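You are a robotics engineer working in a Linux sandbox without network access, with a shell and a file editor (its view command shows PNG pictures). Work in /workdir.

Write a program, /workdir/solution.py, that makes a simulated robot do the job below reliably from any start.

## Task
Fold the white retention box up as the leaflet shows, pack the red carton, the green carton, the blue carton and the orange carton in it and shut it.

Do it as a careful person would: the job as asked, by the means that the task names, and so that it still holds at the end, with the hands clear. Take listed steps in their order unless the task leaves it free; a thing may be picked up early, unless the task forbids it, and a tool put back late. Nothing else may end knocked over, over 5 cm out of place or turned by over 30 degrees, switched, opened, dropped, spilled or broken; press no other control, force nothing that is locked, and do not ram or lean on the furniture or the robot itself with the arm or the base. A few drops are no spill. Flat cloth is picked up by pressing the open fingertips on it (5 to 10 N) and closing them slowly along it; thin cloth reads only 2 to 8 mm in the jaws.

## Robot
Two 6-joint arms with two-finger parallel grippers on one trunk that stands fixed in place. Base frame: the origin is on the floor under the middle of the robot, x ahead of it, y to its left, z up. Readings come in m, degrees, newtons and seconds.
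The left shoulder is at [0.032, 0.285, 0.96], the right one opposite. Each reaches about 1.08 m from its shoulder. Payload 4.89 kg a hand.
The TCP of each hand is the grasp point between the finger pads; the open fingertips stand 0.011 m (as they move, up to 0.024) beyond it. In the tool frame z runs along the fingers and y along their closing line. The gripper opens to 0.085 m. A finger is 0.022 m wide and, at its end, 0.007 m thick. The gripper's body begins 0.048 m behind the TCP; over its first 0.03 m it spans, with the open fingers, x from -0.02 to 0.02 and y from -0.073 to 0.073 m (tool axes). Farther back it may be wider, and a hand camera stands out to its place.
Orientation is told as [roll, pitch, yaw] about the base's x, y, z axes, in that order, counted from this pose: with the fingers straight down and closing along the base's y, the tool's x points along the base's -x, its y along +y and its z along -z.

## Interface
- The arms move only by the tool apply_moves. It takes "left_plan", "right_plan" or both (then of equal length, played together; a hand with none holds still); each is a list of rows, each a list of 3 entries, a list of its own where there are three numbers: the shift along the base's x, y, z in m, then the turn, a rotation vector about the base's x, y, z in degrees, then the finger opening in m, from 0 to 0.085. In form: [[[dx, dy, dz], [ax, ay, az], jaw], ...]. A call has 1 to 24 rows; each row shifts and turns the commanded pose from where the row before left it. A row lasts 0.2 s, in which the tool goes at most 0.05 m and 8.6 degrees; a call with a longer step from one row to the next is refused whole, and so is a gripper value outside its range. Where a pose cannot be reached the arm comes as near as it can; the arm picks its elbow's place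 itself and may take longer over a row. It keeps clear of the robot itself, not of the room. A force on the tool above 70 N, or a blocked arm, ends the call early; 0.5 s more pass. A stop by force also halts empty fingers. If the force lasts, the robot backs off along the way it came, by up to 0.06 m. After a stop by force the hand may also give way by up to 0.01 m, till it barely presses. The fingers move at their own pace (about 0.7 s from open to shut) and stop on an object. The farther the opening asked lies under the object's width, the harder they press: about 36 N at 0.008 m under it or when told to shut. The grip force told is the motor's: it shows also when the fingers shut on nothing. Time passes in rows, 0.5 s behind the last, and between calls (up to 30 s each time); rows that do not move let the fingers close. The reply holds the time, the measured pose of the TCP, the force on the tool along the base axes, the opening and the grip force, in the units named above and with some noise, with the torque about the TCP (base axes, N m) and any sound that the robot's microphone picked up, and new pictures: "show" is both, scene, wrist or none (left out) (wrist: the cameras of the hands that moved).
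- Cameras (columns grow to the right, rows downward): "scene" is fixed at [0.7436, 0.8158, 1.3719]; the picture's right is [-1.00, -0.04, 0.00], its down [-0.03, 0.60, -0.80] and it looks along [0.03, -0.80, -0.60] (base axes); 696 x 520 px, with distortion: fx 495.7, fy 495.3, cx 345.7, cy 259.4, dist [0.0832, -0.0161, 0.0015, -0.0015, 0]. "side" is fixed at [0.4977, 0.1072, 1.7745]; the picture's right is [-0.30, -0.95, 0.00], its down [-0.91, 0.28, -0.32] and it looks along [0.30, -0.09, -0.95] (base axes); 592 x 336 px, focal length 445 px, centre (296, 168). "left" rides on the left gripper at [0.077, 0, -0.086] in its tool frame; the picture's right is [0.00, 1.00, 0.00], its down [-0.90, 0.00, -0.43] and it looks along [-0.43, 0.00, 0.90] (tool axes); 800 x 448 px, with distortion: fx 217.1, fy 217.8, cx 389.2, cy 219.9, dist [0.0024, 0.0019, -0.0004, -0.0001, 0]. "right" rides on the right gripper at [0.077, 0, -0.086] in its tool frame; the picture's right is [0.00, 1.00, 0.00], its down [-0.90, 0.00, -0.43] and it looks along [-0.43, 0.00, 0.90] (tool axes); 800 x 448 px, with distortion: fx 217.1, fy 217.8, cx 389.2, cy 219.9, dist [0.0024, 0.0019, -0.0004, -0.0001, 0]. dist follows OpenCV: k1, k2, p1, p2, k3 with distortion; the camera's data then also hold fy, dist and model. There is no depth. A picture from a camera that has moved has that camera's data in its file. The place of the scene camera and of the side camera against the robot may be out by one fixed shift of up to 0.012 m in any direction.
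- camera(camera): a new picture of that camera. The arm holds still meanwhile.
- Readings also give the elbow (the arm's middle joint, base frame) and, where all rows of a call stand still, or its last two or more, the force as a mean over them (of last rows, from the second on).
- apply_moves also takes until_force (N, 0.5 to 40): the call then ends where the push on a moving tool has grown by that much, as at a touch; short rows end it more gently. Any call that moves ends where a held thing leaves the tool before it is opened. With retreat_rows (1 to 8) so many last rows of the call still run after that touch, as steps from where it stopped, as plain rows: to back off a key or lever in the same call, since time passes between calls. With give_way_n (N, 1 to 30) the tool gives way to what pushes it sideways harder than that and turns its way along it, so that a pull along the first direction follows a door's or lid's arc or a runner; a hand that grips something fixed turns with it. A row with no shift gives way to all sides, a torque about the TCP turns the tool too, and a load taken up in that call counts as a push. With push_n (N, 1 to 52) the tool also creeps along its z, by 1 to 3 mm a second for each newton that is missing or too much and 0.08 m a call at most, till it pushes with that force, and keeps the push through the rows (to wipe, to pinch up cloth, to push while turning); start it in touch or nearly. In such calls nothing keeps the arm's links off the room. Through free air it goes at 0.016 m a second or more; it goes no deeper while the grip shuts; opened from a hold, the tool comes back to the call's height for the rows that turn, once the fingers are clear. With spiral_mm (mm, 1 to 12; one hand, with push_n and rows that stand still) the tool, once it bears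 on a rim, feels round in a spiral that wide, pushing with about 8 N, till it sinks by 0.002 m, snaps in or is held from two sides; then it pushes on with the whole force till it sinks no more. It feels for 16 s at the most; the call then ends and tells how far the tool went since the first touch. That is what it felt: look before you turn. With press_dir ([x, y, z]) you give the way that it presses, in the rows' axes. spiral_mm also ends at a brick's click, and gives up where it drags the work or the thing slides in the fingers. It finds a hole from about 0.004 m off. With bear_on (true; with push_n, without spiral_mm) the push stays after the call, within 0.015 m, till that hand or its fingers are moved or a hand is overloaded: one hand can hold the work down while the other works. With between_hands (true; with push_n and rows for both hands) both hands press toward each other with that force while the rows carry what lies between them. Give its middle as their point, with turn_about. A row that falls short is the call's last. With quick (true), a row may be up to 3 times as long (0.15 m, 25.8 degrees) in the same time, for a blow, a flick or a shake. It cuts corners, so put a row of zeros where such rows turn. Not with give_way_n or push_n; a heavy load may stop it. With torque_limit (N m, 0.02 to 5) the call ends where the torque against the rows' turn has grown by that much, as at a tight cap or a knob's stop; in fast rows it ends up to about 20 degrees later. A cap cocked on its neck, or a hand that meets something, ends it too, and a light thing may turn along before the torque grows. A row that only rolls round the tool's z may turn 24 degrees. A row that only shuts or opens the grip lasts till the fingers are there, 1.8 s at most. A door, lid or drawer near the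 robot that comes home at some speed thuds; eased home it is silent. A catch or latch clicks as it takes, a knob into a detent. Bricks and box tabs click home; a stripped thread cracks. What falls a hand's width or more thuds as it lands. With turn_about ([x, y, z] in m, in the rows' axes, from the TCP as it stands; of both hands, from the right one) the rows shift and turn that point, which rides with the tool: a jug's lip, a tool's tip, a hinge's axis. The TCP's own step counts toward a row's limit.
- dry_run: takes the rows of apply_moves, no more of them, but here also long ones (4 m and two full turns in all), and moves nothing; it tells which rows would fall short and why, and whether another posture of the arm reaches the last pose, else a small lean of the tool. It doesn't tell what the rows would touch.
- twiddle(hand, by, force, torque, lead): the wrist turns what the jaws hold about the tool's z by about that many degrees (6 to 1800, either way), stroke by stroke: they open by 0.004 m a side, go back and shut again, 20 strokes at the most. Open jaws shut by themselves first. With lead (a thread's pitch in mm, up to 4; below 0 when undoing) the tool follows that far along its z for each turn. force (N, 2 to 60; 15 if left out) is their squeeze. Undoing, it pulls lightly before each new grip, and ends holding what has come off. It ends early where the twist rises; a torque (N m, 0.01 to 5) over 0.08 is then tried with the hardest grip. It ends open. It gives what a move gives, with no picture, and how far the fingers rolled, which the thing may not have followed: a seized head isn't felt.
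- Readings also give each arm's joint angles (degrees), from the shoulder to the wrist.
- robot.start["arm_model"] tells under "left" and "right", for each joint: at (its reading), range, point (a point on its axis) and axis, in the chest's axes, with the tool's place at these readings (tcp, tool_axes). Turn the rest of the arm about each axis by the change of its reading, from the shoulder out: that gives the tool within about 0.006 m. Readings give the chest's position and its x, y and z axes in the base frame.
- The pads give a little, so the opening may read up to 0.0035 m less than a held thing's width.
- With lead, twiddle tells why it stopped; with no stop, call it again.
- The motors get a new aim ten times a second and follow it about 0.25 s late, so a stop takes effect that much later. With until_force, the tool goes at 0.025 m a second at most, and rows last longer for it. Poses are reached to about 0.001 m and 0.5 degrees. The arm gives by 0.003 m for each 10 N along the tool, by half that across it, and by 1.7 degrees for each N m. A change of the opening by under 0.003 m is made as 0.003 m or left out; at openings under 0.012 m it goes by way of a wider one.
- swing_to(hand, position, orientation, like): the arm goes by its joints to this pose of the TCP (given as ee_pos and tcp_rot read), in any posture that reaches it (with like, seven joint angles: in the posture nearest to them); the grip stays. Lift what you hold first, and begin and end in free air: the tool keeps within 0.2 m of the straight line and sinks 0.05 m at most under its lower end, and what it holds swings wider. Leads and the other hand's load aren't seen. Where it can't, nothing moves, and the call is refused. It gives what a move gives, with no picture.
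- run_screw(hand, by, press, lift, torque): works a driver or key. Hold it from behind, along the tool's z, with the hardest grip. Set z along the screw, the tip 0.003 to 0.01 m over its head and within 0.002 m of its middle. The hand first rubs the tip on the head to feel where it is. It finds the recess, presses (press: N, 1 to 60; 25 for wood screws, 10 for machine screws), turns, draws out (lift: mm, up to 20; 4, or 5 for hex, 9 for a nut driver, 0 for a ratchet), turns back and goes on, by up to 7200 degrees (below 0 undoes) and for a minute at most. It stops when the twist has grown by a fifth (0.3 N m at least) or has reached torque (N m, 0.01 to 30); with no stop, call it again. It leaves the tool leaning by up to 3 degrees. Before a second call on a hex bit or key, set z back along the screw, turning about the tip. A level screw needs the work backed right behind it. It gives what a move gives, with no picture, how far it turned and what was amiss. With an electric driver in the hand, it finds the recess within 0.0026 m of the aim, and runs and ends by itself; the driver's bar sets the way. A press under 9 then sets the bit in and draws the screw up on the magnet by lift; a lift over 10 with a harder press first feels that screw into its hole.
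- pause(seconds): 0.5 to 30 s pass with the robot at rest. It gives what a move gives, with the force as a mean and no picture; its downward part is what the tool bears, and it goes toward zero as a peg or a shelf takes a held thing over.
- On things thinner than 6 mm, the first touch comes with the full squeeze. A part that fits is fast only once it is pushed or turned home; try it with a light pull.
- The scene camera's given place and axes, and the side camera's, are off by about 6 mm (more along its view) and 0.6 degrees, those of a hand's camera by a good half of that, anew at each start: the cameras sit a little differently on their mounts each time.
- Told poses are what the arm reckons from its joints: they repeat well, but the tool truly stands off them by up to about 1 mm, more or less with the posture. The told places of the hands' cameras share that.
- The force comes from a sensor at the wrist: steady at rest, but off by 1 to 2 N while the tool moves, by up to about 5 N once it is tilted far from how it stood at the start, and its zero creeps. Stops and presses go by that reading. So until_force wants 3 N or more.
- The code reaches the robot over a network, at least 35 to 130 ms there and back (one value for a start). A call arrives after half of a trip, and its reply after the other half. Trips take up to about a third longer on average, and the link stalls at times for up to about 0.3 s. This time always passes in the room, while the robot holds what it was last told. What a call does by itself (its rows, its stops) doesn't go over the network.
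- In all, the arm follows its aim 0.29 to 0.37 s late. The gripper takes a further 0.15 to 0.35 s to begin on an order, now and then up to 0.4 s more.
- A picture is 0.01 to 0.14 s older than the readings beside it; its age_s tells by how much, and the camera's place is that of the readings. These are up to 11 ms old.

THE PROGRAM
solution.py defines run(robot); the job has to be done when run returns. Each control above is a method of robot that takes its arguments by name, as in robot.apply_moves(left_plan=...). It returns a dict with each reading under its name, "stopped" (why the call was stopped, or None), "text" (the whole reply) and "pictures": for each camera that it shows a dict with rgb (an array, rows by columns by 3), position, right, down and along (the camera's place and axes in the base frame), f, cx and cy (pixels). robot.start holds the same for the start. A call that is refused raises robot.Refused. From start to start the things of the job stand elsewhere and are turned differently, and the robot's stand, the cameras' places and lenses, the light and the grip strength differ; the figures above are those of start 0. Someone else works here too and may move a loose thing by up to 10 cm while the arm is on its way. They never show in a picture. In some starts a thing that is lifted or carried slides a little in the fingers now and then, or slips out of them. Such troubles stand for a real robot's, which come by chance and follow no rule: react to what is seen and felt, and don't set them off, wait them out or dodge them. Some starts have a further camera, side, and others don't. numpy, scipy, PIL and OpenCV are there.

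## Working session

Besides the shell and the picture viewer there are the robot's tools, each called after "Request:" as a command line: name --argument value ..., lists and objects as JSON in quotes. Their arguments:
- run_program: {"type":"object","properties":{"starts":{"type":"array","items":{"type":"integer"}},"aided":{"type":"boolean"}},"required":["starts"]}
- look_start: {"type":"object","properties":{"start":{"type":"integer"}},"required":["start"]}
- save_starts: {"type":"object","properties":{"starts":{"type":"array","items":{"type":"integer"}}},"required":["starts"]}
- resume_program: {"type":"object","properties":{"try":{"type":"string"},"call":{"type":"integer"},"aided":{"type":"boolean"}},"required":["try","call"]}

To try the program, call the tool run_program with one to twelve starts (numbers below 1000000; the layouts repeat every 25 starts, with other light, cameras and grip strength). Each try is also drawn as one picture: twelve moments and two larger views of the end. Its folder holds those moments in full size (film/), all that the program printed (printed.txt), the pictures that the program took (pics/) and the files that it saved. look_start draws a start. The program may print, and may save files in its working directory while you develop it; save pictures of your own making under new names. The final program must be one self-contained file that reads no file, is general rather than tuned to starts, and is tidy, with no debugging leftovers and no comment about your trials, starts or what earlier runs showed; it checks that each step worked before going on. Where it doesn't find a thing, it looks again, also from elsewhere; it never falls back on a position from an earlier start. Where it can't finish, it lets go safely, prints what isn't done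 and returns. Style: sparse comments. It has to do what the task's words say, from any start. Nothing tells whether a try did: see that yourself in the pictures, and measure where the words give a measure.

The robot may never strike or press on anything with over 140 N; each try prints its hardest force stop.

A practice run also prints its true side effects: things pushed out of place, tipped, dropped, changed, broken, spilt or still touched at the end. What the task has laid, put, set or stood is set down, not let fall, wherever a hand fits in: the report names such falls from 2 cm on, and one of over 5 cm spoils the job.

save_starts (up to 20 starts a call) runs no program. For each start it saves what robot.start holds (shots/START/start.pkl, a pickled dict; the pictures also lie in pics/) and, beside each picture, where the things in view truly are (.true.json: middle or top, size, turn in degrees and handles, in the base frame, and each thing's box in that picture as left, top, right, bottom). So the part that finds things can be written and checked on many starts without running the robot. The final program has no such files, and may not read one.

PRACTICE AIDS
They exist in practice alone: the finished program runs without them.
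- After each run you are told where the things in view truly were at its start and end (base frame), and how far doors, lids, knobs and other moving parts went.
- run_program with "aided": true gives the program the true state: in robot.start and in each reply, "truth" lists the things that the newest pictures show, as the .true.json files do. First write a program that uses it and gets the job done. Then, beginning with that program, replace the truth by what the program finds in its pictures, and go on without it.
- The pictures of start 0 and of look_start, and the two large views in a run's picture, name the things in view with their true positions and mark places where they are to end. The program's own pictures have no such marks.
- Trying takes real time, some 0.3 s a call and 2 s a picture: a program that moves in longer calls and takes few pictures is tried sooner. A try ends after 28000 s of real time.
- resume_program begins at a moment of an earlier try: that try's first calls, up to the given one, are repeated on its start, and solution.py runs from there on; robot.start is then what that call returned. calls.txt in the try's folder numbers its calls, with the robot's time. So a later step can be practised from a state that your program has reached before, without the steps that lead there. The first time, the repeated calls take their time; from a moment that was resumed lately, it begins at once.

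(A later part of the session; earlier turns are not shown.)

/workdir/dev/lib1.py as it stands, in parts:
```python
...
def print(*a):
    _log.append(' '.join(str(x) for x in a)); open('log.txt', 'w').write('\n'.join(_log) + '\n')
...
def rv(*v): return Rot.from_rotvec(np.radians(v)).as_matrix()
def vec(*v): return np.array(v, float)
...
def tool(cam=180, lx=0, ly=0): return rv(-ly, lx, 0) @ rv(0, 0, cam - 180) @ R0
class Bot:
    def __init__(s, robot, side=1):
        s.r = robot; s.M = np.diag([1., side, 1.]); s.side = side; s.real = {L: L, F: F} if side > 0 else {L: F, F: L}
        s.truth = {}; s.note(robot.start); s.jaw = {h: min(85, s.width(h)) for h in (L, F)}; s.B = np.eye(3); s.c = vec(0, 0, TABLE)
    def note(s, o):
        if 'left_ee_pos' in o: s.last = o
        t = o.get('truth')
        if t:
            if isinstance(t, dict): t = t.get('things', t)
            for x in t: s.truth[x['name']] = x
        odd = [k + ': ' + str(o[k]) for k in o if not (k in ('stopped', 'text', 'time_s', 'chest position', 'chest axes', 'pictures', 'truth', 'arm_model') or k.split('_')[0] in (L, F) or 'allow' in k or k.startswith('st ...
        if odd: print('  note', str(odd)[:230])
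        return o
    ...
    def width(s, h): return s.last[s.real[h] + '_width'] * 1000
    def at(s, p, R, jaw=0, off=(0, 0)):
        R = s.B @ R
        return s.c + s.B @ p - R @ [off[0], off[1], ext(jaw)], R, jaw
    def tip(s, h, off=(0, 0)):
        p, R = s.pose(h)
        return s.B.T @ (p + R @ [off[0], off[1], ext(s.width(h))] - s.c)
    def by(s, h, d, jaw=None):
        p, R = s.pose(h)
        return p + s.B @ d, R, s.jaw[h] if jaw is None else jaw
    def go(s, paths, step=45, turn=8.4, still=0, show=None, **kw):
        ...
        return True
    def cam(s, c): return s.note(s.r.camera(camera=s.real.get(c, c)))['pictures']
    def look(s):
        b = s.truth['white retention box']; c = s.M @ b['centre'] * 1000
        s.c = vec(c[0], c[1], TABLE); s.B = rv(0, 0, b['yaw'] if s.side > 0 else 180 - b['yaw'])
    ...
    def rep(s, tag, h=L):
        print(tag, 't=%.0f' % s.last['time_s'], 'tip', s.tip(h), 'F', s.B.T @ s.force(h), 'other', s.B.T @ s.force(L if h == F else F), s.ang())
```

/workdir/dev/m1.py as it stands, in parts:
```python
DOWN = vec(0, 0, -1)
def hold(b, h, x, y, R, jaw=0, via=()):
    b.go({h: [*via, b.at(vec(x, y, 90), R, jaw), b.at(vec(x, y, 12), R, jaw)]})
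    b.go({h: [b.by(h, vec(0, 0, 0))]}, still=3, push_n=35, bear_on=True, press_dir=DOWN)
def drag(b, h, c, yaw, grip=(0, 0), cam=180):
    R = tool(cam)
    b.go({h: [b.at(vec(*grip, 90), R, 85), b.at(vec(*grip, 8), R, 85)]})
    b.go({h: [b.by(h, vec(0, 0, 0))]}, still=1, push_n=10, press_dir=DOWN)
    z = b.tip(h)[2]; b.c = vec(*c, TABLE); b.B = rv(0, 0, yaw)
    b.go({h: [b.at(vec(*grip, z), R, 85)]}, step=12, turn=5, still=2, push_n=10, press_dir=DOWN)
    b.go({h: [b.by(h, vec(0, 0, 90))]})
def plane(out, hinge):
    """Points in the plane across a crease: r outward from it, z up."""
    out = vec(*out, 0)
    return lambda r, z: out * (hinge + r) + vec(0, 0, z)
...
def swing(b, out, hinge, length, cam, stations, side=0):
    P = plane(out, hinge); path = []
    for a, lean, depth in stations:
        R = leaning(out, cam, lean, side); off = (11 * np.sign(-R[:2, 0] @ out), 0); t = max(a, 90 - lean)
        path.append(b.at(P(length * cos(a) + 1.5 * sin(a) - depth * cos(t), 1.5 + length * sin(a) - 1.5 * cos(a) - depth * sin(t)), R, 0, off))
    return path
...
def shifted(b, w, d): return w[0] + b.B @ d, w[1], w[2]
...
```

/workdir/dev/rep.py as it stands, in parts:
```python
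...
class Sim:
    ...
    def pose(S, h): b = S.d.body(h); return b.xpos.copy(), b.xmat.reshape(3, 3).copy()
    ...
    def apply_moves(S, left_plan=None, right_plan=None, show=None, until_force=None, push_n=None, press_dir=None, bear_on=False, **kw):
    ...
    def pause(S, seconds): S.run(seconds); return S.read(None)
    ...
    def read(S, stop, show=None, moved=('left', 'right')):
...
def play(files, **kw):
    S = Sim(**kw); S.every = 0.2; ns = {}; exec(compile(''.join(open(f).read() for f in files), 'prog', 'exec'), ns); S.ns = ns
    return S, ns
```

```bash
cd /workdir; ./last | cut -c1-220
```

```text
/workdir/runs/012_start19
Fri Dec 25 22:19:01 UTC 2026
  note ['taken: ']
dragged t=10 tip [-18.5  28.   86.6] F [-0.4 -0.1  0. ] other [0.3 0.1 0.1]  box [695. -30. 742.] -6.0 0
hold t=16 tip [0.5 0.3 6.8] F [-7.7 -1.9 31.7] other [-0.2  0.6 -0.2]  box [695. -30. 741.] -6.0 0
near t=24 tip [-93.5  -0.3  38.6] F [-3.3  0.6  0.8] other [-7.4 -2.  35.4] LS=102 box [696. -30. 741.] -6.0 0
near rest t=26 tip [-121.9   -0.6   98.1] F [-0.   0.4 -0.4] other [-7.  -1.8 35.9] LS=51 box [696. -30. 741.] -6.0 0
  note ['left hand out of reach, approached as far as the arm can: row 4 (row 4: joint 3 at its end (1 is at the shoulder); short by 0.018 m and 1.0 degrees)']
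  note ['left hand out of reach, approached as far as the arm can: row 2 (row 2: joint 3 at its end (1 is at the shoulder); short by 0.041 m and 1.0 degrees)']
table t=33 tip [158.7   8.2  33.9] F [-0.5  0.8  0. ] other [-4.7 -2.  35.2] LS=51 box [696. -30. 741.] -6.0 0
edge t=35 tip [142.5   8.4  34.1] F [ 0.2  0.2 -0.5] other [-4.8 -2.  35.1] LS=51 box [696. -30. 741.] -6.0 0
prised t=40 tip [46.8  8.6 71.8] F [-0.9  0.4 -0.9] other [-4.4 -2.  35.2] LS=51 box [696. -30. 741.] -6.0 0
released t=44 tip [155.4  -0.3   2.9] F [-0.3  0.1  0.1] other [-4.8 -2.4 35.5] LS=51 box [696. -30. 741.] -6.0 0
far t=48 tip [93.2 -0.1 39. ] F [-0.8 -0.1 -0.3] other [-4.5 -2.  35. ] LS=51 box [696. -30. 741.] -6.0 0
  note ['left hand out of reach, approached as far as the arm can: row 3 (row 3: joint 3 at its end (1 is at the shoulder); short by 0.009 m and 0.0 degrees)']
far rest t=49 tip [121.2   0.2  89.6] F [-0.4 -0.   0.1] other [-4.7 -2.2 34.9] LS=51 box [696. -30. 741.] -6.0 0
ear t=57 tip [46.9 75.1 33.3] F [-0.2  0.3 -1. ] other [-4.5 -2.  35. ] LS=51 box [696. -30. 741.] -6.0 0
ear t=64 tip [-47.2  74.9  33.4] F [-0.1  0.5 -0.1] other [-4.7 -2.1 35. ] LBE=-2 LS=47 box [696. -30. 741.] -6.0 0
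ears t=66 tip [-47.5 115.   93.7] F [-0.4  0.1 -0.1] other [-4.3 -2.8 34.8] LBE=-2 LS=47 box [696. -30. 741.] -6.0 0
STOP stopped in row 3 (right hand): the held thing left the tool; the commanded pose is now the
hold t=72 tip [ 0.3 14.7  6.2] F [-7.9  1.7 32.1] other [ 0.7  0.7 -0.1] LBE=-2 LS=47 box [697. -30. 741.] -6.0 0
ear t=79 tip [ 46.5 -74.8  34.6] F [ 0.  -0.2 -0.2] other [-8.3  1.5 35.8] LBE=-2 LS=47 box [697. -30. 741.] -6.0 0
ear t=87 tip [-46.9 -74.6  33.8] F [ 0.3 -0.4 -0.3] other [-7.1 -0.3 35.9] LFE=-2 LBE=-2 LS=46 box [697. -30. 741.] -6.0 0
ears t=88 tip [ -46.8 -115.3   93.9] F [ 0.5 -0.  -0.3] other [-7.1 -0.1 35.9] LFE=-2 LBE=-2 LS=46 box [697. -30. 741.] -6.0 0
  note ['taken: ']
table t=91 tip [  -0.6 -205.    -0.5] F [0.9 0.3 1.8] other [-6.8 -0.3 36.1] LFE=-2 LBE=-2 LS=46 box [697. -30. 741.] -6.0 0
edge t=93 tip [  -0.2 -198.6   -0.3] F [ -1.1 -10.6   1.8] other [-6.6 -0.1 35.7] LFE=-2 LBE=-2 LS=46 box [697. -30. 741.] -6.0 0
prised t=98 tip [  -0.6 -148.3   72.9] F [ 0.  -0.1 -0.4] other [-6.7 -0.4 35.7] LFE=-2 LBE=-2 LS=46 box [697. -30. 741.] -6.0 0
STOP stopped in row 11 (right hand): the force on the tool passed its limit at 70 N (the readin
released t=101 tip [   1.  -197.9    5.4] F [-0.1  0.6  3.1] other [-2.9  0.6  7.2] LFE=-1 LBE=-2 LS=46 box [698. -30. 741.] -6.0 0
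wall up t=105 tip [ -0.  -88.1  88. ] F [ 0.9  0.2 -0.3] other [-0.3  0.1  4.7] LFE=-1 LBE=-2 LS=46 box [698. -30. 741.] -6.0 0
top over t=107 tip [ -0.5 -25.4  59.2] F [ 0.   0.  -0.2] other [-0.2 -0.   4.8] LFE=-1 LBE=-2 LS=46 box [698. -30. 741.] -6.0 0
inner t=109 tip [ -0.2 -31.   38.7] F [0.2 0.2 0.3] other [-0.4  0.2  4.9] LFE=-1 LBE=-2 LS=46 box [698. -31. 741.] -6.0 0
rest t=110 tip [  0.2 -41.2  98.8] F [ 0.1 -0.1 -0.5] other [-0.3 -0.   4.7] LFE=-1 LBE=-2 LS=46 box [698. -31. 741.] -6.0 0
  note ['taken: ']
tuck 46.9 47.3 t=116 tip [  0.2 -56.5  54. ] F [ 0.6  0.2 -0.3] other [-0.4 -0.1  4.7] LFE=-1 LBE=-2 LS=46 box [698. -31. 741.] -6.0 0
tuck 47.0 47.3 t=117 tip [  0.7 -55.7  47.2] F [0.8 0.5 0. ] other [-0.3 -0.   4.7] LFE=-1 LBE=-2 LS=46 box [698. -31. 741.] -6.0 0
tuck 45.3 47.3 t=118 tip [ -0.4 -56.5  40.5] F [0.4 0.3 0. ] other [-0.4  0.1  5.2] LFE=-1 LBE=-2 LS=46 box [698. -31. 741.] -6.0 0
tuck 42.1 42.0 t=120 tip [  0.2 -57.7  34.7] F [ 0.4  0.3 -0.1] other [-0.3 -0.1  4.8] LFE=-1 LBE=-2 LS=46 box [698. -31. 741.] -6.0 0
tuck 37.5 37.1 t=122 tip [ -0.3 -59.4  28.2] F [-0.   0.3  0. ] other [-0.3 -0.2  4.8] LFE=-1 LBE=-2 LS=46 box [698. -31. 741.] -6.0 0
tuck 31.7 31.9 t=123 tip [ -0.3 -62.2  24.4] F [0.1 0.1 0.1] other [-0.3 -0.1  5. ] LFE=-1 LBE=-2 LS=46 box [698. -31. 741.] -6.0 0
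tuck 25.0 25.2 t=124 tip [  0.2 -65.   22.4] F [-0.   0.1  0.2] other [-0.3 -0.1  4.7] LFE=-1 LBE=-2 LS=46 box [698. -31. 741.] -6.0 0
tuck 17.6 17.1 t=126 tip [  0.3 -69.6  18.9] F [-0.1  0.3  0.2] other [-0.3 -0.   4.8] LFE=-1 LBE=-2 LS=46 box [698. -31. 741.] -6.0 0
tuck 9.8 9.9 t=127 tip [ -0.4 -73.2  18.8] F [ 0.1  0.  -0.1] other [-0.3 -0.4  4.7] LFE=-1 LBE=-1 LS=46 box [698. -31. 741.] -6.0 0
pinch 0.0 t=129 tip [ -0.4 -73.2  19. ] F [0.2 0.  0. ] other [-0.2 -0.2  4.8] LFE=-1 LBE=-1 LS=46 box [698. -31. 741.] -6.0 0
open t=131 tip [ -0.5 -73.2  20.9] F [0.3 0.3 0.2] other [-0.3 -0.1  4.7] LFE=-1 LBE=-1 LS=46 box [698. -31. 741.] -6.0 0
clear t=132 tip [ -0.7 -73.2  90.3] F [ 0.1 -0.1 -0.3] other [-0.1 -0.2  4.4] LFE=-1 LBE=-1 LS=46 box [698. -31. 741.] -6.0 0
  note ['taken: ']
  note ['taken: ']
```

```bash
cd /workdir/dev; sed -i "s/'truth', 'arm_model')/'truth', 'arm_model', 'taken')/" lib1.py
python - <<'EOF'
s=open('m1.py').read()
a=s.index('def drag'); e=s.index('def plane')
s=s[:a]+'''def drag(b, h, c, yaw, grip=(0, 0), cam=180, jaw=45, force=10):
    R = tool(cam)
    b.go({h: [b.at(vec(*grip, 90), R, jaw), b.at(vec(*grip, 8), R, jaw)]})
    b.go({h: [b.by(h, vec(0, 0, 0))]}, still=3, push_n=force, press_dir=DOWN); b.rep('press %.1f' % b.width(h), h)
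    z = b.tip(h)[2]; b.c = vec(*c, TABLE); b.B = rv(0, 0, yaw)
    b.go({h: [b.by(h, vec(0, 0, 0))] * 3 + [b.at(vec(*grip, z), R, jaw)]}, step=10, turn=4, still=2, push_n=force, press_dir=DOWN); b.rep('drag %.1f' % b.width(h), h)
    b.go({h: [b.by(h, vec(0, 0, 90))]})
'''+s[e:]
open('m1.py','w').write(s)
EOF
cat > r2.py <<'EOF'
def run(robot):
    b = Bot(robot); b.look(); b.go({L: [(vec(560, 330, 980), tool(), 0)]})
    drag(b, F, (685, -50), 0); b.look(); b.rep('dragged', F)
    hold(b, F, 40, 0, tool(-90, 0, -27), 0); b.rep('hold', F); b.look()
    out = (-1, 0)
    def W(a): return swing(b, out, 91.4, 53, 180, [(a, np.interp(a, [0, 60, 106], [35, 25, 15]), 12)], 8)[0]
    b.go({L: [shifted(b, W(-8), vec(-25, 0, 110)), shifted(b, W(-8), vec(-25, 0, 0)), W(-8)]}, still=3); b.rep('zero')
    cur = -8
    def to(a):
        nonlocal cur
        b.go({L: [W(x) for x in np.linspace(cur, a, int(abs(a - cur) / 8) + 2)[1:]]}, still=3); cur = a; b.rep('to %d' % a)
    def wait(t): b.note(robot.pause(seconds=t)); b.rep('wait %d' % t)
    for a in (10, 20, 35, 50, 60): to(a)
    wait(5); to(45); to(30); to(10); to(90); to(106); wait(5); wait(10)
    for a in (90, 75, 60, 40, 130, 150, 120, 90, 60): to(a)
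    wait(10); b.cam(L)
EOF
cat lib1.py m1.py r2.py > ../solution.py
```

```text
(no output)
```

Request:
run_program --starts '[19]' --aided true

```text
start 19: the program ran to its end; ended at 91 s after 32 calls; force stops 2, the hardest at 77 N; side effects: ret box is still touched; picture: runs/013_start19/film.png
truly, at the start (base frame, m): white retention box middle [0.749, -0.095, 0.741], turned -2.0 degrees; red carton middle [0.802, 0.389, 0.75], turned -116.0 degrees; white retention box inside top [0.749, -0.093, 0.743], turned -2.0 degrees; green carton middle [0.833, 0.281, 0.75], turned 128.0 degrees; blue carton middle [0.67, -0.389, 0.75], turned -167.0 degrees; orange carton middle [0.922, -0.333, 0.75], turned 96.0 degrees; white retention box left front ear middle [0.628, -0.194, 0.741], turned to -0.0 degrees (shut 90.0, open 0.0); white retention box left lid wing middle [0.648, 0.113, 0.741], turned to 0.0 degrees (shut 90.0, open 0.0); white retention box left back ear middle [0.634, 0.011, 0.741], turned to 0.0 degrees (shut 90.0, open 0.0); white retention box inner wall middle [0.744, -0.257, 0.741], turned to -0.0 degrees (shut 90.0, open 0.0); white retention box wall top middle [0.745, -0.228, 0.741], turned to -0.0 degrees (shut 90.0, open 0.0); white retention box front wall middle [0.746, -0.198, 0.741], turned to -0.0 degrees (shut 90.0, open 0.0); white retention box left side middle [0.631, -0.091, 0.741], turned to -0.0 degrees (shut 90.0, open 0.0); white retention box lid middle [0.755, 0.106, 0.741], turned to 0.0 degrees (shut 90.0, open 0.0); white retention box lid flap middle [0.758, 0.2, 0.741], turned to 0.0 degrees (shut 90.0, open 0.0); white retention box back wall middle [0.752, 0.008, 0.741], turned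 to -0.0 degrees (shut 90.0, open 0.0)
truly, at the end (base frame, m): white retention box middle [0.733, -0.084, 0.741], turned -3.0 degrees; red carton middle [0.802, 0.389, 0.75], turned -116.0 degrees; white retention box inside top [0.733, -0.082, 0.743], turned -3.0 degrees; green carton middle [0.833, 0.281, 0.75], turned 128.0 degrees; blue carton middle [0.67, -0.389, 0.75], turned -167.0 degrees; orange carton middle [0.922, -0.333, 0.75], turned 96.0 degrees; white retention box left side middle [0.615, -0.078, 0.742], turned to 0.1 degrees (shut 90.0, open 0.0); white retention box right side middle [0.851, -0.09, 0.742], turned to 0.1 degrees (shut 90.0, open 0.0); white retention box front wall middle [0.727, -0.187, 0.741], turned to 0.0 degrees (shut 90.0, open 0.0); white retention box left back ear middle [0.62, 0.024, 0.742], turned to 0.0 degrees (shut 90.0, open 0.0); white retention box left front ear middle [0.609, -0.18, 0.742], turned to -0.0 degrees (shut 90.0, open 0.0); white retention box right front ear middle [0.845, -0.193, 0.742], turned to -0.0 degrees (shut 90.0, open 0.0); white retention box back wall middle [0.738, 0.019, 0.741], turned to 0.0 degrees (shut 90.0, open 0.0); white retention box wall top middle [0.726, -0.217, 0.742], turned to -0.0 degrees (shut 90.0, open 0.0); white retention box right back ear middle [0.856, 0.012, 0.742], turned to 0.1 degrees (shut 90.0, open 0.0); white retention box inner wall middle [0.724, -0.246, 0.742], turned to -0.0 degrees (shut 90.0, open 0.0)
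truly, parts that move: white retention box left front ear turns from 90 (shut) to 0 (open) degrees: -0 at the start, -0 to -0 on the way, -0 at the end; white retention box left lid wing turns from 90 (shut) to 0 (open) degrees: 0 at the start, 0 to 0 on the way, 0 at the end; white retention box left back ear turns from 90 (shut) to 0 (open) degrees: 0 at the start, 0 to 0.1 on the way, 0 at the end; white retention box inner wall turns from 90 (shut) to 0 (open) degrees: -0 at the start, -0 to -0 on the way, -0 at the end; white retention box wall top turns from 90 (shut) to 0 (open) degrees: -0 at the start, -0 to -0 on the way, -0 at the end; white retention box front wall turns from 90 (shut) to 0 (open) degrees: -0 at the start, -0 to -0 on the way, 0 at the end; white retention box left side turns from 90 (shut) to 0 (open) degrees: -0 at the start, -0 to 0.1 on the way, 0.1 at the end; white retention box lid turns from 90 (shut) to 0 (open) degrees: 0 at the start, 0 to 0 on the way, 0 at the end
```

```bash
cd /workdir; ./last | cut -c1-220
```

```text
/workdir/runs/013_start19
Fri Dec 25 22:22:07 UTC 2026
press 46.7 t=7 tip [ 0.3 -1.   2.7] F [-1.6 -2.7 10.4] other [-0.   0.8 -0.1]  box [749. -95. 741.] -2.0 0
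STOP stopped in row 8 (right hand): the held thing left the tool; the commanded pose is now the
drag 44.1 t=9 tip [ 47.2 -32.1   2.7] F [0.  0.  0.4] other [-0.3  0.6 -0.7]  box [731. -84. 741.] -3.0 0
dragged t=10 tip [ 1.2  1.1 92.1] F [-0.2 -0.1 -0.1] other [ 0.1  0.5 -0.5]  box [731. -84. 741.] -3.0 0
hold t=15 tip [40.6  0.4  6.7] F [-8.1 -1.3 31.1] other [ 0.4  0.6 -0.2]  box [731. -84. 741.] -3.0 0
STOP stopped in row 15 (left hand): the force on the tool passed its limit at 70 N (the reading
zero t=19 tip [-169.1   -1.    -5.9] F [-1.3 -1.7  5. ] other [-1.3 -0.7  5. ]  box [732. -84. 741.] -3.0 0
to 10 t=21 tip [-159.9   -1.4   -0.5] F [-40.9   5.   22.3] other [-0.1  0.4  2.1]  box [732. -84. 741.] -3.0 0
STOP stopped in row 3 (left hand): the force on the tool passed its limit at 77 N (the readings
to 20 t=22 tip [-154.5   -1.7    3.7] F [-0.3  0.5 10.5] other [-0.9  0.3  3. ]  box [733. -84. 741.] -3.0 0
to 35 t=24 tip [-140.9   -0.5   11.5] F [0.8 0.3 0.3] other [-0.6  0.2  3.9]  box [733. -84. 741.] -3.0 0
to 50 t=26 tip [-130.7   -0.2   25.5] F [0.6 0.4 0.9] other [-0.4  0.3  4. ]  box [733. -84. 741.] -3.0 0
to 60 t=27 tip [-124.5   -0.5   30.7] F [0.4 0.9 0.1] other [-0.4  0.2  3.8]  box [733. -84. 741.] -3.0 0
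wait 5 t=33 tip [-124.5   -0.5   30.7] F [0.7 0.9 0.3] other [-0.4  0.3  3.5]  box [733. -84. 741.] -3.0 0
to 45 t=35 tip [-133.7   -0.4   22.4] F [ 1.  -0.3  0.8] other [-0.4  0.2  3.7]  box [733. -84. 741.] -3.0 0
to 30 t=36 tip [-141.9   -0.7   10.6] F [0.2 0.1 0.8] other [-0.5  0.2  3.8]  box [733. -84. 741.] -3.0 0
to 10 t=38 tip [-144.6    0.2    5.7] F [ 0.9  3.  24.8] other [0.5 0.3 3. ]  box [733. -84. 741.] -3.0 0
to 90 t=42 tip [-105.    -0.8   26.8] F [-0.7  0.8 -0.7] other [-0.2  0.3  3.8]  box [733. -84. 741.] -3.0 0
to 106 t=44 tip [-92.6   0.4  38.2] F [-0.6 -0.   0.4] other [-0.2  0.3  3.8]  box [733. -84. 741.] -3.0 0
wait 5 t=50 tip [-92.6   0.4  38.2] F [-0.7 -0.   0.1] other [-0.1  0.2  3.9]  box [733. -84. 741.] -3.0 0
wait 10 t=60 tip [-92.6   0.4  38.2] F [-0.5 -0.1  0.2] other [-0.   0.1  3.9]  box [733. -84. 741.] -3.0 0
to 90 t=62 tip [-102.9   -0.8   39.1] F [-0.   0.7  0.8] other [-0.3  0.1  3.9]  box [733. -84. 741.] -3.0 0
to 75 t=64 tip [-114.2   -0.1   37.4] F [0.6 0.2 0.7] other [-0.2  0.5  3.8]  box [733. -84. 741.] -3.0 0
to 60 t=66 tip [-123.9   -0.5   30.4] F [0.2 0.9 0.6] other [0.1 0.2 3.6]  box [733. -84. 741.] -3.0 0
to 40 t=68 tip [-136.4   -0.3   18.6] F [0.1 1.2 1.3] other [0.1 0.5 3.8]  box [733. -84. 741.] -3.0 0
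to 130 t=72 tip [-77.4  -0.7  30.3] F [-0.3  0.1  0.9] other [-0.   0.3  3.7]  box [733. -84. 741.] -3.0 0
to 150 t=74 tip [-67.1   0.1  20.5] F [-0.1 -0.  -0.7] other [-0.   0.3  3.8]  box [733. -84. 741.] -3.0 0
to 120 t=76 tip [-83.1  -0.3  35.4] F [0.3 0.4 0.2] other [0.1 0.3 3.8]  box [733. -84. 741.] -3.0 0
to 90 t=78 tip [-102.9    0.2   39.3] F [ 1.1 -0.   0.5] other [-0.   0.3  3.6]  box [733. -84. 741.] -3.0 0
to 60 t=80 tip [-124.7   -0.7   31.1] F [ 0.7 -0.2  0.5] other [-0.   0.6  3.8]  box [733. -84. 741.] -3.0 0
wait 10 t=91 tip [-124.6   -0.6   31.2] F [ 0.7 -0.3  0.4] other [-0.   0.3  3.9]  box [733. -84. 741.] -3.0 0
```

```bash
cd /workdir/dev; python - <<'EOF'
s=open('lib1.py').read()
a=s.index('    def go('); e=s.index('    def cam(')
s=s[:a]+'''    def go(s, paths, step=45, turn=8.4, wait=0, still=0, show=None, **kw):
        cur = {h: s.pose(h) for h in paths}; poses = [{h: (*cur[h], paths[h][0][2]) for h in paths}] * wait
        for i in range(max(map(len, paths.values()))):
            d = {}; k = 1
            for h, path in paths.items():
                p, R, j = path[min(i, len(path) - 1)]
                d[h] = (*cur[h], p - cur[h][0], np.degrees(Rot.from_matrix(R @ cur[h][1].T).as_rotvec()), j); cur[h] = (p, R)
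                k = max(k, int(np.ceil(max(np.linalg.norm(d[h][2]) / step, np.linalg.norm(d[h][3]) / turn) - 1e-6)))
            poses += [{h: (p + dp * t, rv(*w * t) @ R, j) for h, (p, R, dp, w, j) in d.items()} for t in np.arange(1, k + 1) / k]
        poses += poses[-1:] * still
        if 'press_dir' in kw: kw['press_dir'] = (s.M @ s.B @ kw['press_dir']).tolist()
        while poses:
            cur = {h: s.pose(h) for h in paths}; rows = {h: [] for h in paths}; n = 0
            while n < len(poses) and len(rows[h]) < 24:
                d = {h: (p - cur[h][0], np.degrees(Rot.from_matrix(R @ cur[h][1].T).as_rotvec()), j) for h, (p, R, j) in poses[n].items()}
                k = max(1, *[max(np.linalg.norm(dp) / 49, np.linalg.norm(w) / 8.55) for dp, w, j in d.values()])
                for h, (dp, w, j) in d.items():
                    rows[h].append([(s.M @ dp / k / 1000).round(7).tolist(), (s.side * s.M @ w / k).round(4).tolist(), j / 1000]); s.jaw[h] = j
                    cur[h] = (cur[h][0] + dp / k, rv(*w / k) @ cur[h][1])
                n += k == 1
            args = {s.real[h] + '_plan': rows[h] for h in paths}
            if show and n == len(poses): args['show'] = show
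            o = s.note(s.r.apply_moves(**args, **kw)); why = str(o['stopped'])
            if 'left the tool' in why: n = int(why.split('row')[1].split()[0]) - 1; print('  (left the tool)')
            elif 'as much' in why: return False
            elif o['stopped'] or any('reach' in k for k in o):
                s.rep('STOP ' + why[:90], h); raise Halt
            poses = poses[n:]
        return True
'''+s[e:]
s=s.replace('class Bot:','class Halt(Exception): pass\nclass Bot:')
open('lib1.py','w').write(s)
s=open('m1.py').read()
a=s.index('def drag'); e=s.index('def plane')
s=s[:a]+'''def drag(b, c, yaw, force=8):
    G = {F: (vec(0, -100, 0), tool(180, -8, -8)), L: (vec(0, 160, 0), tool(180, -8, 8))}
    b.go({h: [b.at(p + [0, 0, 90], R), b.at(p + [0, 0, 9], R)] for h, (p, R) in G.items()})
    b.go({h: [b.by(h, vec(0, 0, 0))] for h in G}, still=2, push_n=force, press_dir=DOWN); b.rep('press')
    G = {h: (b.tip(h), b.B.T @ b.pose(h)[1]) for h in G}; b.c = vec(*c, TABLE); b.B = rv(0, 0, yaw)
    b.go({h: [b.at(p, R)] for h, (p, R) in G.items()}, step=10, turn=3, wait=2, still=2, push_n=force, press_dir=DOWN); b.rep('drag')
    b.go({h: [b.by(h, vec(0, 0, 90))] for h in G})
'''+s[e:]
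open('m1.py','w').write(s)
s=open('r2.py').read()
s=s.replace("b.go({L: [(vec(560, 330, 980), tool(), 0)]})\n    drag(b, F, (685, -50), 0)","\n    drag(b, (685, -50), 0)")
s=s.replace("    hold(b, F, 40","    b.go({L: [b.at(vec(-120, 160, 120), tool())]})\n    hold(b, F, 40")
s=s.replace("def run(robot):","def run(robot):\n    try: job(robot)\n    except Halt: pass\ndef job(robot):")
open('r2.py','w').write(s)
EOF
cat > t2.py <<'EOF'
import rep, time, numpy as np, pickle, sys
S, ns = rep.play(sys.argv[1].split(), **{**dict(mu=1.0, mut=0.3, box=(0.685,-0.05,0)), **(eval('dict(%s)' % sys.argv[2]) if len(sys.argv) > 2 else {})}); t = time.time(); ns['run'](S); print('%.0f s sim, gap %.3f' % (S.d.time, S.gap), {k: float(v) for k, v in S.touch.items()}, {k: round(float(v)) for k, v in S.minq.items()})
print(open('log.txt').read()[:9000])
pickle.dump(S.frames, open('../tmp/frames.pkl', 'wb'))
EOF
python t2.py "lib1.py m1.py r2.py" | cut -c1-200 | head -12; cat lib1.py m1.py r2.py > ../solution.py
```

```text
87 s sim, gap 0.042 {} {'left': 95, 'right': 84}
press t=4 tip [  0.  160.1   4.4] F [0.5 0.3 8. ] other [ 0.5 -0.3  8. ]  box [685.  -50.  741.6] 0.0 0
drag t=6 tip [ -0.  160.1   4.4] F [ 0.5 -0.1  8. ] other [0.5 0.1 8. ]  box [685.  -50.  741.6] 0.0 0
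dragged t=7 tip [  -0.  -100.1   94.5] F [0. 0. 0.] other [0. 0. 0.]  box [685.  -50.  741.5] 0.0 0
hold t=14 tip [40.1  0.   7.4] F [ 0.2 -0.4 38.7] other [0. 0. 0.]  box [685.  -50.  741.6] 0.0 0
zero t=17 tip [-145.8   -0.4  -23.5] F [0. 0. 0.] other [ 0.2 -0.4 34.9]  box [685.  -50.  741.6] 0.0 0
to 10 t=19 tip [-146.6   -0.4   -7.3] F [-0.6  0.  -2.6] other [ 0.2 -0.4 35.7] LS=9 box [685.  -50.  741.6] 0.0 0
to 20 t=21 tip [-145.3   -0.4    1.4] F [-1.9 -0.1 -4.1] other [ 0.2 -0.4 36.5] LS=19 box [685.  -50.  741.6] 0.0 0
to 35 t=23 tip [-140.3   -0.4   14.2] F [-4.  -0.2 -2.7] other [ 0.3 -0.4 35.7] LS=34 box [685.  -50.  741.6] 0.0 0
to 50 t=24 tip [-132.1   -0.4   25.3] F [-5.3 -0.1 -0.9] other [ 0.3 -0.3 35.3] LS=49 box [685.  -50.  741.6] 0.0 0
to 60 t=26 tip [-125.2   -0.4   31.3] F [-5.7  0.1  0.6] other [ 0.3 -0.3 34.2] LS=59 box [685.  -50.  741.6] 0.0 0
wait 5 t=31 tip [-125.3   -0.4   31.5] F [-6.7  0.1  2.2] other [ 0.4 -0.3 35.2] LS=59 box [685.  -50.  741.6] 0.0 0
```

Request:
run_program --starts '[19]' --aided true

```text
start 19: the program ran to its end; ended at 92 s after 32 calls; force stops 0; side effects: ret box is still touched; picture: runs/014_start19/film.png
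truly, at the start (base frame, m): white retention box middle [0.749, -0.095, 0.741], turned -2.0 degrees; red carton middle [0.802, 0.389, 0.75], turned -116.0 degrees; white retention box inside top [0.749, -0.093, 0.743], turned -2.0 degrees; green carton middle [0.833, 0.281, 0.75], turned 128.0 degrees; blue carton middle [0.67, -0.389, 0.75], turned -167.0 degrees; orange carton middle [0.922, -0.333, 0.75], turned 96.0 degrees; white retention box left front ear middle [0.628, -0.194, 0.741], turned to -0.0 degrees (shut 90.0, open 0.0); white retention box left lid wing middle [0.648, 0.113, 0.741], turned to 0.0 degrees (shut 90.0, open 0.0); white retention box left back ear middle [0.634, 0.011, 0.741], turned to 0.0 degrees (shut 90.0, open 0.0); white retention box inner wall middle [0.744, -0.257, 0.741], turned to -0.0 degrees (shut 90.0, open 0.0); white retention box wall top middle [0.745, -0.228, 0.741], turned to -0.0 degrees (shut 90.0, open 0.0); white retention box front wall middle [0.746, -0.198, 0.741], turned to -0.0 degrees (shut 90.0, open 0.0); white retention box left side middle [0.631, -0.091, 0.741], turned to -0.0 degrees (shut 90.0, open 0.0); white retention box lid middle [0.755, 0.106, 0.741], turned to 0.0 degrees (shut 90.0, open 0.0); white retention box lid flap middle [0.758, 0.2, 0.741], turned to 0.0 degrees (shut 90.0, open 0.0); white retention box back wall middle [0.752, 0.008, 0.741], turned to -0.0 degrees (shut 90.0, open 0.0)
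truly, at the end (base frame, m): white retention box middle [0.702, -0.058, 0.741], turned -1.0 degrees; red carton middle [0.802, 0.389, 0.75], turned -116.0 degrees; white retention box inside top [0.702, -0.056, 0.743], turned -1.0 degrees; green carton middle [0.833, 0.281, 0.75], turned 128.0 degrees; blue carton middle [0.67, -0.389, 0.75], turned -167.0 degrees; orange carton middle [0.922, -0.333, 0.75], turned 96.0 degrees; white retention box left side middle [0.604, -0.056, 0.767], turned to 76.6 degrees (shut 90.0, open 0.0); white retention box right side middle [0.82, -0.059, 0.742], turned to 0.1 degrees (shut 90.0, open 0.0); white retention box front wall middle [0.7, -0.161, 0.742], turned to 0.0 degrees (shut 90.0, open 0.0); white retention box left back ear middle [0.604, 0.046, 0.767], turned to -2.8 degrees (shut 90.0, open 0.0); white retention box left front ear middle [0.601, -0.159, 0.767], turned to -2.8 degrees (shut 90.0, open 0.0); white retention box right front ear middle [0.818, -0.162, 0.742], turned to 0.1 degrees (shut 90.0, open 0.0); white retention box back wall middle [0.703, 0.045, 0.741], turned to 0.1 degrees (shut 90.0, open 0.0); white retention box wall top middle [0.7, -0.191, 0.742], turned to 0.1 degrees (shut 90.0, open 0.0); white retention box right back ear middle [0.821, 0.043, 0.742], turned to 0.1 degrees (shut 90.0, open 0.0); white retention box inner wall middle [0.7, -0.22, 0.742], turned to 0.0 degrees (shut 90.0, open 0.0)
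truly, parts that move: white retention box left front ear turns from 90 (shut) to 0 (open) degrees: -0 at the start, -16.1 to 0.1 on the way, -2.8 at the end; white retention box left lid wing turns from 90 (shut) to 0 (open) degrees: 0 at the start, 0 to 0.1 on the way, 0.1 at the end; white retention box left back ear turns from 90 (shut) to 0 (open) degrees: 0 at the start, -16 to 0 on the way, -2.8 at the end; white retention box inner wall turns from 90 (shut) to 0 (open) degrees: -0 at the start, -0 to -0 on the way, 0 at the end; white retention box wall top turns from 90 (shut) to 0 (open) degrees: -0 at the start, -0 to 0.2 on the way, 0.1 at the end; white retention box front wall turns from 90 (shut) to 0 (open) degrees: -0 at the start, -0 to -0 on the way, 0 at the end; white retention box left side turns from 90 (shut) to 0 (open) degrees: -0 at the start, -0 to 142.3 on the way, 76.6 at the end; white retention box lid turns from 90 (shut) to 0 (open) degrees: 0 at the start, 0 to 0 on the way, 0 at the end
```

```bash
cd /workdir; ./last | cut -c1-220
```

```text
/workdir/runs/014_start19
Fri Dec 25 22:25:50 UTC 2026
press t=4 tip [ -0.2 159.7   3.7] F [-1.7  0.7  5.4] other [-1.5 -0.9  9.7]  box [749. -95. 741.] -2.0 0
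drag t=8 tip [  1.8 159.5   3.3] F [ 0.8 -0.8  8.8] other [ 3.1 -2.4  7. ]  box [700. -58. 742.] -1.0 0
dragged t=9 tip [-12.6 -92.6  89.8] F [ 0.3 -0.4 -0.4] other [-0.3  0.1  0.3]  box [699. -58. 742.] -1.0 0
hold t=15 tip [39.8  0.2  6.8] F [-8.  -1.2 31.7] other [ 0.7  0.5 -0.3]  box [700. -58. 741.] -1.0 0
zero t=19 tip [-145.3   -0.9  -24.4] F [0.6 0.5 1.1] other [-9.2 -0.9 36.6]  box [700. -58. 741.] -1.0 0
to 10 t=21 tip [-146.8   -0.2   -7.4] F [-2.2  1.6 -2.4] other [-8.6 -0.7 36.3] LS=9 box [700. -58. 741.] -1.0 0
to 20 t=23 tip [-144.8   -0.4    2.3] F [-2.5  1.2 -2.1] other [-7.8 -0.8 36. ] LS=20 box [700. -58. 741.] -1.0 0
to 35 t=25 tip [-139.4   -0.8   15.2] F [-3.3  1.2 -1.9] other [-7.2 -0.8 35.7] LS=35 box [700. -58. 741.] -1.0 0
to 50 t=26 tip [-131.2   -0.7   25.5] F [-2.4  0.2 -1.8] other [-7.  -0.7 35.7] LS=49 box [700. -58. 741.] -1.0 0
to 60 t=28 tip [-124.    -0.3   31.4] F [-2.2 -0.3 -3.2] other [-6.4 -0.7 35.7] LS=60 box [701. -58. 741.] -1.0 0
wait 5 t=34 tip [-123.7    0.    31.4] F [-1.8  0.3 -2.1] other [-5.7 -0.1 35.2] LS=60 box [701. -58. 741.] -1.0 0
to 45 t=36 tip [-134.2   -0.4   22.5] F [-0.6  0.9  0.1] other [-5.8 -0.3 35.3] LS=44 box [701. -58. 741.] -1.0 0
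to 30 t=38 tip [-141.3   -0.7   10.8] F [0.2 0.1 0.9] other [-5.6 -0.3 35.3] LS=32 box [701. -58. 741.] -1.0 0
to 10 t=40 tip [-146.7    0.2   -7.6] F [0.4 0.8 1.6] other [-5.3 -0.1 35.4] LS=32 box [701. -58. 741.] -1.0 0
to 90 t=43 tip [-104.    -0.5   39.3] F [-3.7 -0.4 -1.9] other [-5.2 -0.1 35. ] LS=87 box [701. -58. 741.] -1.0 0
to 106 t=45 tip [-91.8  -0.4  39.2] F [-3.6  0.1  0.7] other [-4.7 -0.1 35. ] LS=104 box [701. -58. 741.] -1.0 0
wait 5 t=51 tip [-91.7  -0.4  39.2] F [-3.2  0.1  0.7] other [-4.3  0.  35.1] LS=104 box [701. -58. 741.] -1.0 0
wait 10 t=61 tip [-91.6  -0.6  39.2] F [-2.3  0.5  1.1] other [-3.6  0.2 34.9] LS=104 box [701. -58. 741.] -1.0 0
to 90 t=63 tip [-103.    -0.4   38.7] F [-0.8  1.4  1.4] other [-3.5  0.1 34.7] LS=88 box [702. -58. 741.] -1.0 0
to 75 t=65 tip [-113.5    0.    37.3] F [0.4 0.3 0.5] other [-3.6  0.1 35. ] LS=74 box [702. -58. 741.] -1.0 0
to 60 t=67 tip [-124.2   -0.2   30.6] F [-0.2  0.4  0.2] other [-3.3  0.3 34.9] LS=61 box [702. -58. 741.] -1.0 0
to 40 t=69 tip [-136.8   -0.3   18.3] F [-0.4  0.4  0.7] other [-3.5  0.1 34.7] LS=61 box [702. -58. 741.] -1.0 0
to 130 t=73 tip [-76.9  -0.5  31.7] F [-2.2 -0.7  1.7] other [-3.2  0.2 34.7] LS=126 box [702. -58. 741.] -1.0 0
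to 150 t=75 tip [-68.6  -0.5  23.6] F [-6.3  1.8  8.2] other [-2.9  0.  34.2] LFE=-16 LBE=-16 LS=142 box [702. -58. 741.] -1.0 0
to 120 t=77 tip [-81.8   0.3  31.1] F [-0.7  1.1  1. ] other [-3.2  0.3 34.7] LFE=-3 LBE=-3 LS=121 box [702. -58. 741.] -1.0 0
to 90 t=79 tip [-103.1   -0.    38.8] F [-0.   0.7  0.2] other [-3.   0.2 34.8] LFE=-3 LBE=-3 LS=88 box [702. -58. 741.] -1.0 0
to 60 t=81 tip [-124.6   -0.7   30.7] F [0.1 0.3 0.5] other [-2.9  0.2 34.9] LFE=-3 LBE=-3 LS=77 box [702. -58. 741.] -1.0 0
wait 10 t=92 tip [-124.6   -0.7   30.8] F [0.1 0.2 0.5] other [-2.8  0.5 34.6] LFE=-3 LBE=-3 LS=77 box [702. -58. 741.] -1.0 0
```

```bash
cd /workdir/dev; tail -4 ../runs/014_start19/calls.txt | cut -c1-200; cat > r3.py <<'EOF'
def run(robot):
    try: job(robot)
    except Halt: pass
def job(robot):
    b = Bot(robot); b.cam('side'); b.look(); b.rep('start')
    out = (-1, 0)
    def W(a): return swing(b, out, 91.4, 53, 180, [(a, np.interp(a, [0, 60, 106], [35, 25, 15]), 12)], 8)[0]
    cur = 60
    def to(a):
        nonlocal cur
        b.go({L: [W(x) for x in np.linspace(cur, a, int(abs(a - cur) / 15) + 2)[1:]]}, still=3); cur = a; b.rep('to %d' % a)
    def wait(t): b.note(robot.pause(seconds=t)); b.rep('wait %d' % t)
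    import time
    to(125); to(65); to(125); to(65)
    to(125); wait(30); to(65); to(125); wait(30); to(65); to(125); wait(30); wait(30); to(65); wait(30); wait(30)
EOF
cat lib1.py m1.py r3.py > ../solution.py
```

```text
29 79.2 s apply_moves
30 81.4 s apply_moves
31 92.0 s pause
32 92.0 s camera
```

Request:
resume_program --try "014_start19" --call 31 --aided true

```text
start 19: the program ran to its end; ended at 300 s after 17 calls; force stops 0; side effects: ret box is still touched; picture: runs/015_start19/film.png
truly, at the start (base frame, m): white retention box middle [0.749, -0.095, 0.741], turned -2.0 degrees; red carton middle [0.802, 0.389, 0.75], turned -116.0 degrees; white retention box inside top [0.749, -0.093, 0.743], turned -2.0 degrees; green carton middle [0.833, 0.281, 0.75], turned 128.0 degrees; blue carton middle [0.67, -0.389, 0.75], turned -167.0 degrees; orange carton middle [0.922, -0.333, 0.75], turned 96.0 degrees; white retention box left front ear middle [0.628, -0.194, 0.741], turned to -0.0 degrees (shut 90.0, open 0.0); white retention box left lid wing middle [0.648, 0.113, 0.741], turned to 0.0 degrees (shut 90.0, open 0.0); white retention box left back ear middle [0.634, 0.011, 0.741], turned to 0.0 degrees (shut 90.0, open 0.0); white retention box inner wall middle [0.744, -0.257, 0.741], turned to -0.0 degrees (shut 90.0, open 0.0); white retention box wall top middle [0.745, -0.228, 0.741], turned to -0.0 degrees (shut 90.0, open 0.0); white retention box front wall middle [0.746, -0.198, 0.741], turned to -0.0 degrees (shut 90.0, open 0.0); white retention box left side middle [0.631, -0.091, 0.741], turned to -0.0 degrees (shut 90.0, open 0.0); white retention box lid middle [0.755, 0.106, 0.741], turned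 to 0.0 degrees (shut 90.0, open 0.0); white retention box lid flap middle [0.758, 0.2, 0.741], turned to 0.0 degrees (shut 90.0, open 0.0); white retention box back wall middle [0.752, 0.008, 0.741], turned to -0.0 degrees (shut 90.0, open 0.0)
truly, at the end (base frame, m): white retention box middle [0.703, -0.058, 0.741], turned -1.0 degrees; red carton middle [0.802, 0.389, 0.75], turned -116.0 degrees; white retention box inside top [0.703, -0.056, 0.743], turned -1.0 degrees; green carton middle [0.833, 0.281, 0.75], turned 128.0 degrees; blue carton middle [0.67, -0.389, 0.75], turned -167.0 degrees; orange carton middle [0.922, -0.333, 0.75], turned 96.0 degrees; white retention box left side middle [0.605, -0.056, 0.767], turned to 76.5 degrees (shut 90.0, open 0.0); white retention box right side middle [0.821, -0.06, 0.742], turned to 0.2 degrees (shut 90.0, open 0.0); white retention box front wall middle [0.701, -0.161, 0.742], turned to 0.0 degrees (shut 90.0, open 0.0); white retention box left back ear middle [0.605, 0.046, 0.767], turned to -2.6 degrees (shut 90.0, open 0.0); white retention box left front ear middle [0.602, -0.159, 0.767], turned to -2.6 degrees (shut 90.0, open 0.0); white retention box right front ear middle [0.819, -0.162, 0.742], turned to 0.1 degrees (shut 90.0, open 0.0); white retention box back wall middle [0.704, 0.045, 0.741], turned to 0.1 degrees (shut 90.0, open 0.0); white retention box wall top middle [0.701, -0.191, 0.742], turned to 0.1 degrees (shut 90.0, open 0.0); white retention box right back ear middle [0.822, 0.043, 0.742], turned to 0.2 degrees (shut 90.0, open 0.0); white retention box inner wall middle [0.701, -0.22, 0.742], turned to -0.0 degrees (shut 90.0, open 0.0)
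truly, parts that move: white retention box left front ear turns from 90 (shut) to 0 (open) degrees: -0 at the start, -16.1 to 0.1 on the way, -2.6 at the end; white retention box left lid wing turns from 90 (shut) to 0 (open) degrees: 0 at the start, 0 to 0.1 on the way, 0.1 at the end; white retention box left back ear turns from 90 (shut) to 0 (open) degrees: 0 at the start, -16 to 0 on the way, -2.6 at the end; white retention box inner wall turns from 90 (shut) to 0 (open) degrees: -0 at the start, -0 to -0 on the way, -0 at the end; white retention box wall top turns from 90 (shut) to 0 (open) degrees: -0 at the start, -0 to 0.2 on the way, 0.1 at the end; white retention box front wall turns from 90 (shut) to 0 (open) degrees: -0 at the start, -0 to -0 on the way, 0 at the end; white retention box left side turns from 90 (shut) to 0 (open) degrees: -0 at the start, -0 to 142.3 on the way, 76.5 at the end; white retention box lid turns from 90 (shut) to 0 (open) degrees: 0 at the start, 0 to 0 on the way, 0 at the end
```

```bash
cd /workdir; ./last | cut -c1-220
```

```text
/workdir/runs/015_start19
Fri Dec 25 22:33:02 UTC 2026
start t=92 tip [-126.6   -0.6   30.8] F [0.1 0.2 0.5] other [-2.8  0.5 34.6] LS=77 LBE=-3 LFE=-3 box [702. -58. 741.] -1.0 0
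to 125 t=94 tip [-79.5  -0.1  33.5] F [-2.5 -1.   0.4] other [-2.5  0.5 34.7] LS=124 LBE=-3 LFE=-3 box [702. -58. 741.] -1.0 0
to 65 t=97 tip [-121.    -0.2   33.3] F [0.7 0.3 0.6] other [-2.6  0.2 34.8] LS=77 LBE=-3 LFE=-3 box [702. -58. 741.] -1.0 0
to 125 t=99 tip [-79.4  -0.3  33.2] F [-2.9 -0.4  0.9] other [-2.6  0.5 34.5] LS=125 LBE=-3 LFE=-3 box [702. -58. 741.] -1.0 0
to 65 t=102 tip [-120.4   -0.1   33.4] F [0.6 0.3 1. ] other [-2.3  0.4 34.5] LS=77 LBE=-3 LFE=-3 box [702. -58. 741.] -1.0 0
to 125 t=104 tip [-79.6  -0.3  33.3] F [-2.8  0.8  0.8] other [-2.5  0.5 34.5] LS=124 LBE=-3 LFE=-3 box [702. -58. 741.] -1.0 0
wait 30 t=135 tip [-79.6  -0.4  33.5] F [-2.4 -0.1  1.4] other [-1.8  0.3 34.2] LS=124 LBE=-3 LFE=-3 box [702. -58. 741.] -1.0 0
to 65 t=137 tip [-120.5   -0.7   33. ] F [-0.6  0.4  0.3] other [-1.7  0.3 34.3] LS=77 LBE=-3 LFE=-3 box [702. -58. 741.] -1.0 0
to 125 t=139 tip [-79.9   0.2  33.5] F [-2.8 -1.4  1. ] other [-1.7  0.4 34.4] LS=124 LBE=-3 LFE=-3 box [702. -58. 741.] -1.0 0
wait 30 t=170 tip [-79.9   0.5  33.6] F [-2.4 -0.2  1.2] other [-1.   0.4 34.2] LS=123 LBE=-3 LFE=-3 box [702. -58. 741.] -1.0 0
to 65 t=172 tip [-119.5   -0.7   32.8] F [0.  0.  0.9] other [-0.9  0.3 34. ] LS=77 LBE=-3 LFE=-3 box [702. -58. 741.] -1.0 0
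to 125 t=175 tip [-80.7  -0.1  33.3] F [-2.5 -0.7  1. ] other [-1.   0.5 33.9] LS=122 LBE=-3 LFE=-3 box [702. -58. 741.] -1.0 0
wait 30 t=205 tip [-80.5   0.   33.4] F [-1.7  0.1  1.2] other [-0.5  0.6 34. ] LS=122 LBE=-3 LFE=-3 box [703. -58. 741.] -1.0 0
wait 30 t=236 tip [-80.2  -0.2  33.4] F [-1.7  0.6  1.2] other [-0.1  0.6 33.8] LS=123 LBE=-3 LFE=-3 box [703. -58. 741.] -1.0 0
to 65 t=238 tip [-120.3   -0.6   33.6] F [0. 0. 1.] other [-0.1  0.4 33.9] LS=77 LBE=-3 LFE=-3 box [703. -58. 741.] -1.0 0
wait 30 t=269 tip [-120.3   -0.5   33.6] F [-0.2 -0.   0.7] other [ 0.2  0.3 34.2] LS=77 LBE=-3 LFE=-3 box [703. -58. 741.] -1.0 0
wait 30 t=300 tip [-120.3   -0.5   33.6] F [-0.5 -0.2  0.6] other [ 0.5  0.5 34.1] LS=76 LBE=-3 LFE=-3 box [703. -58. 741.] -1.0 0
```

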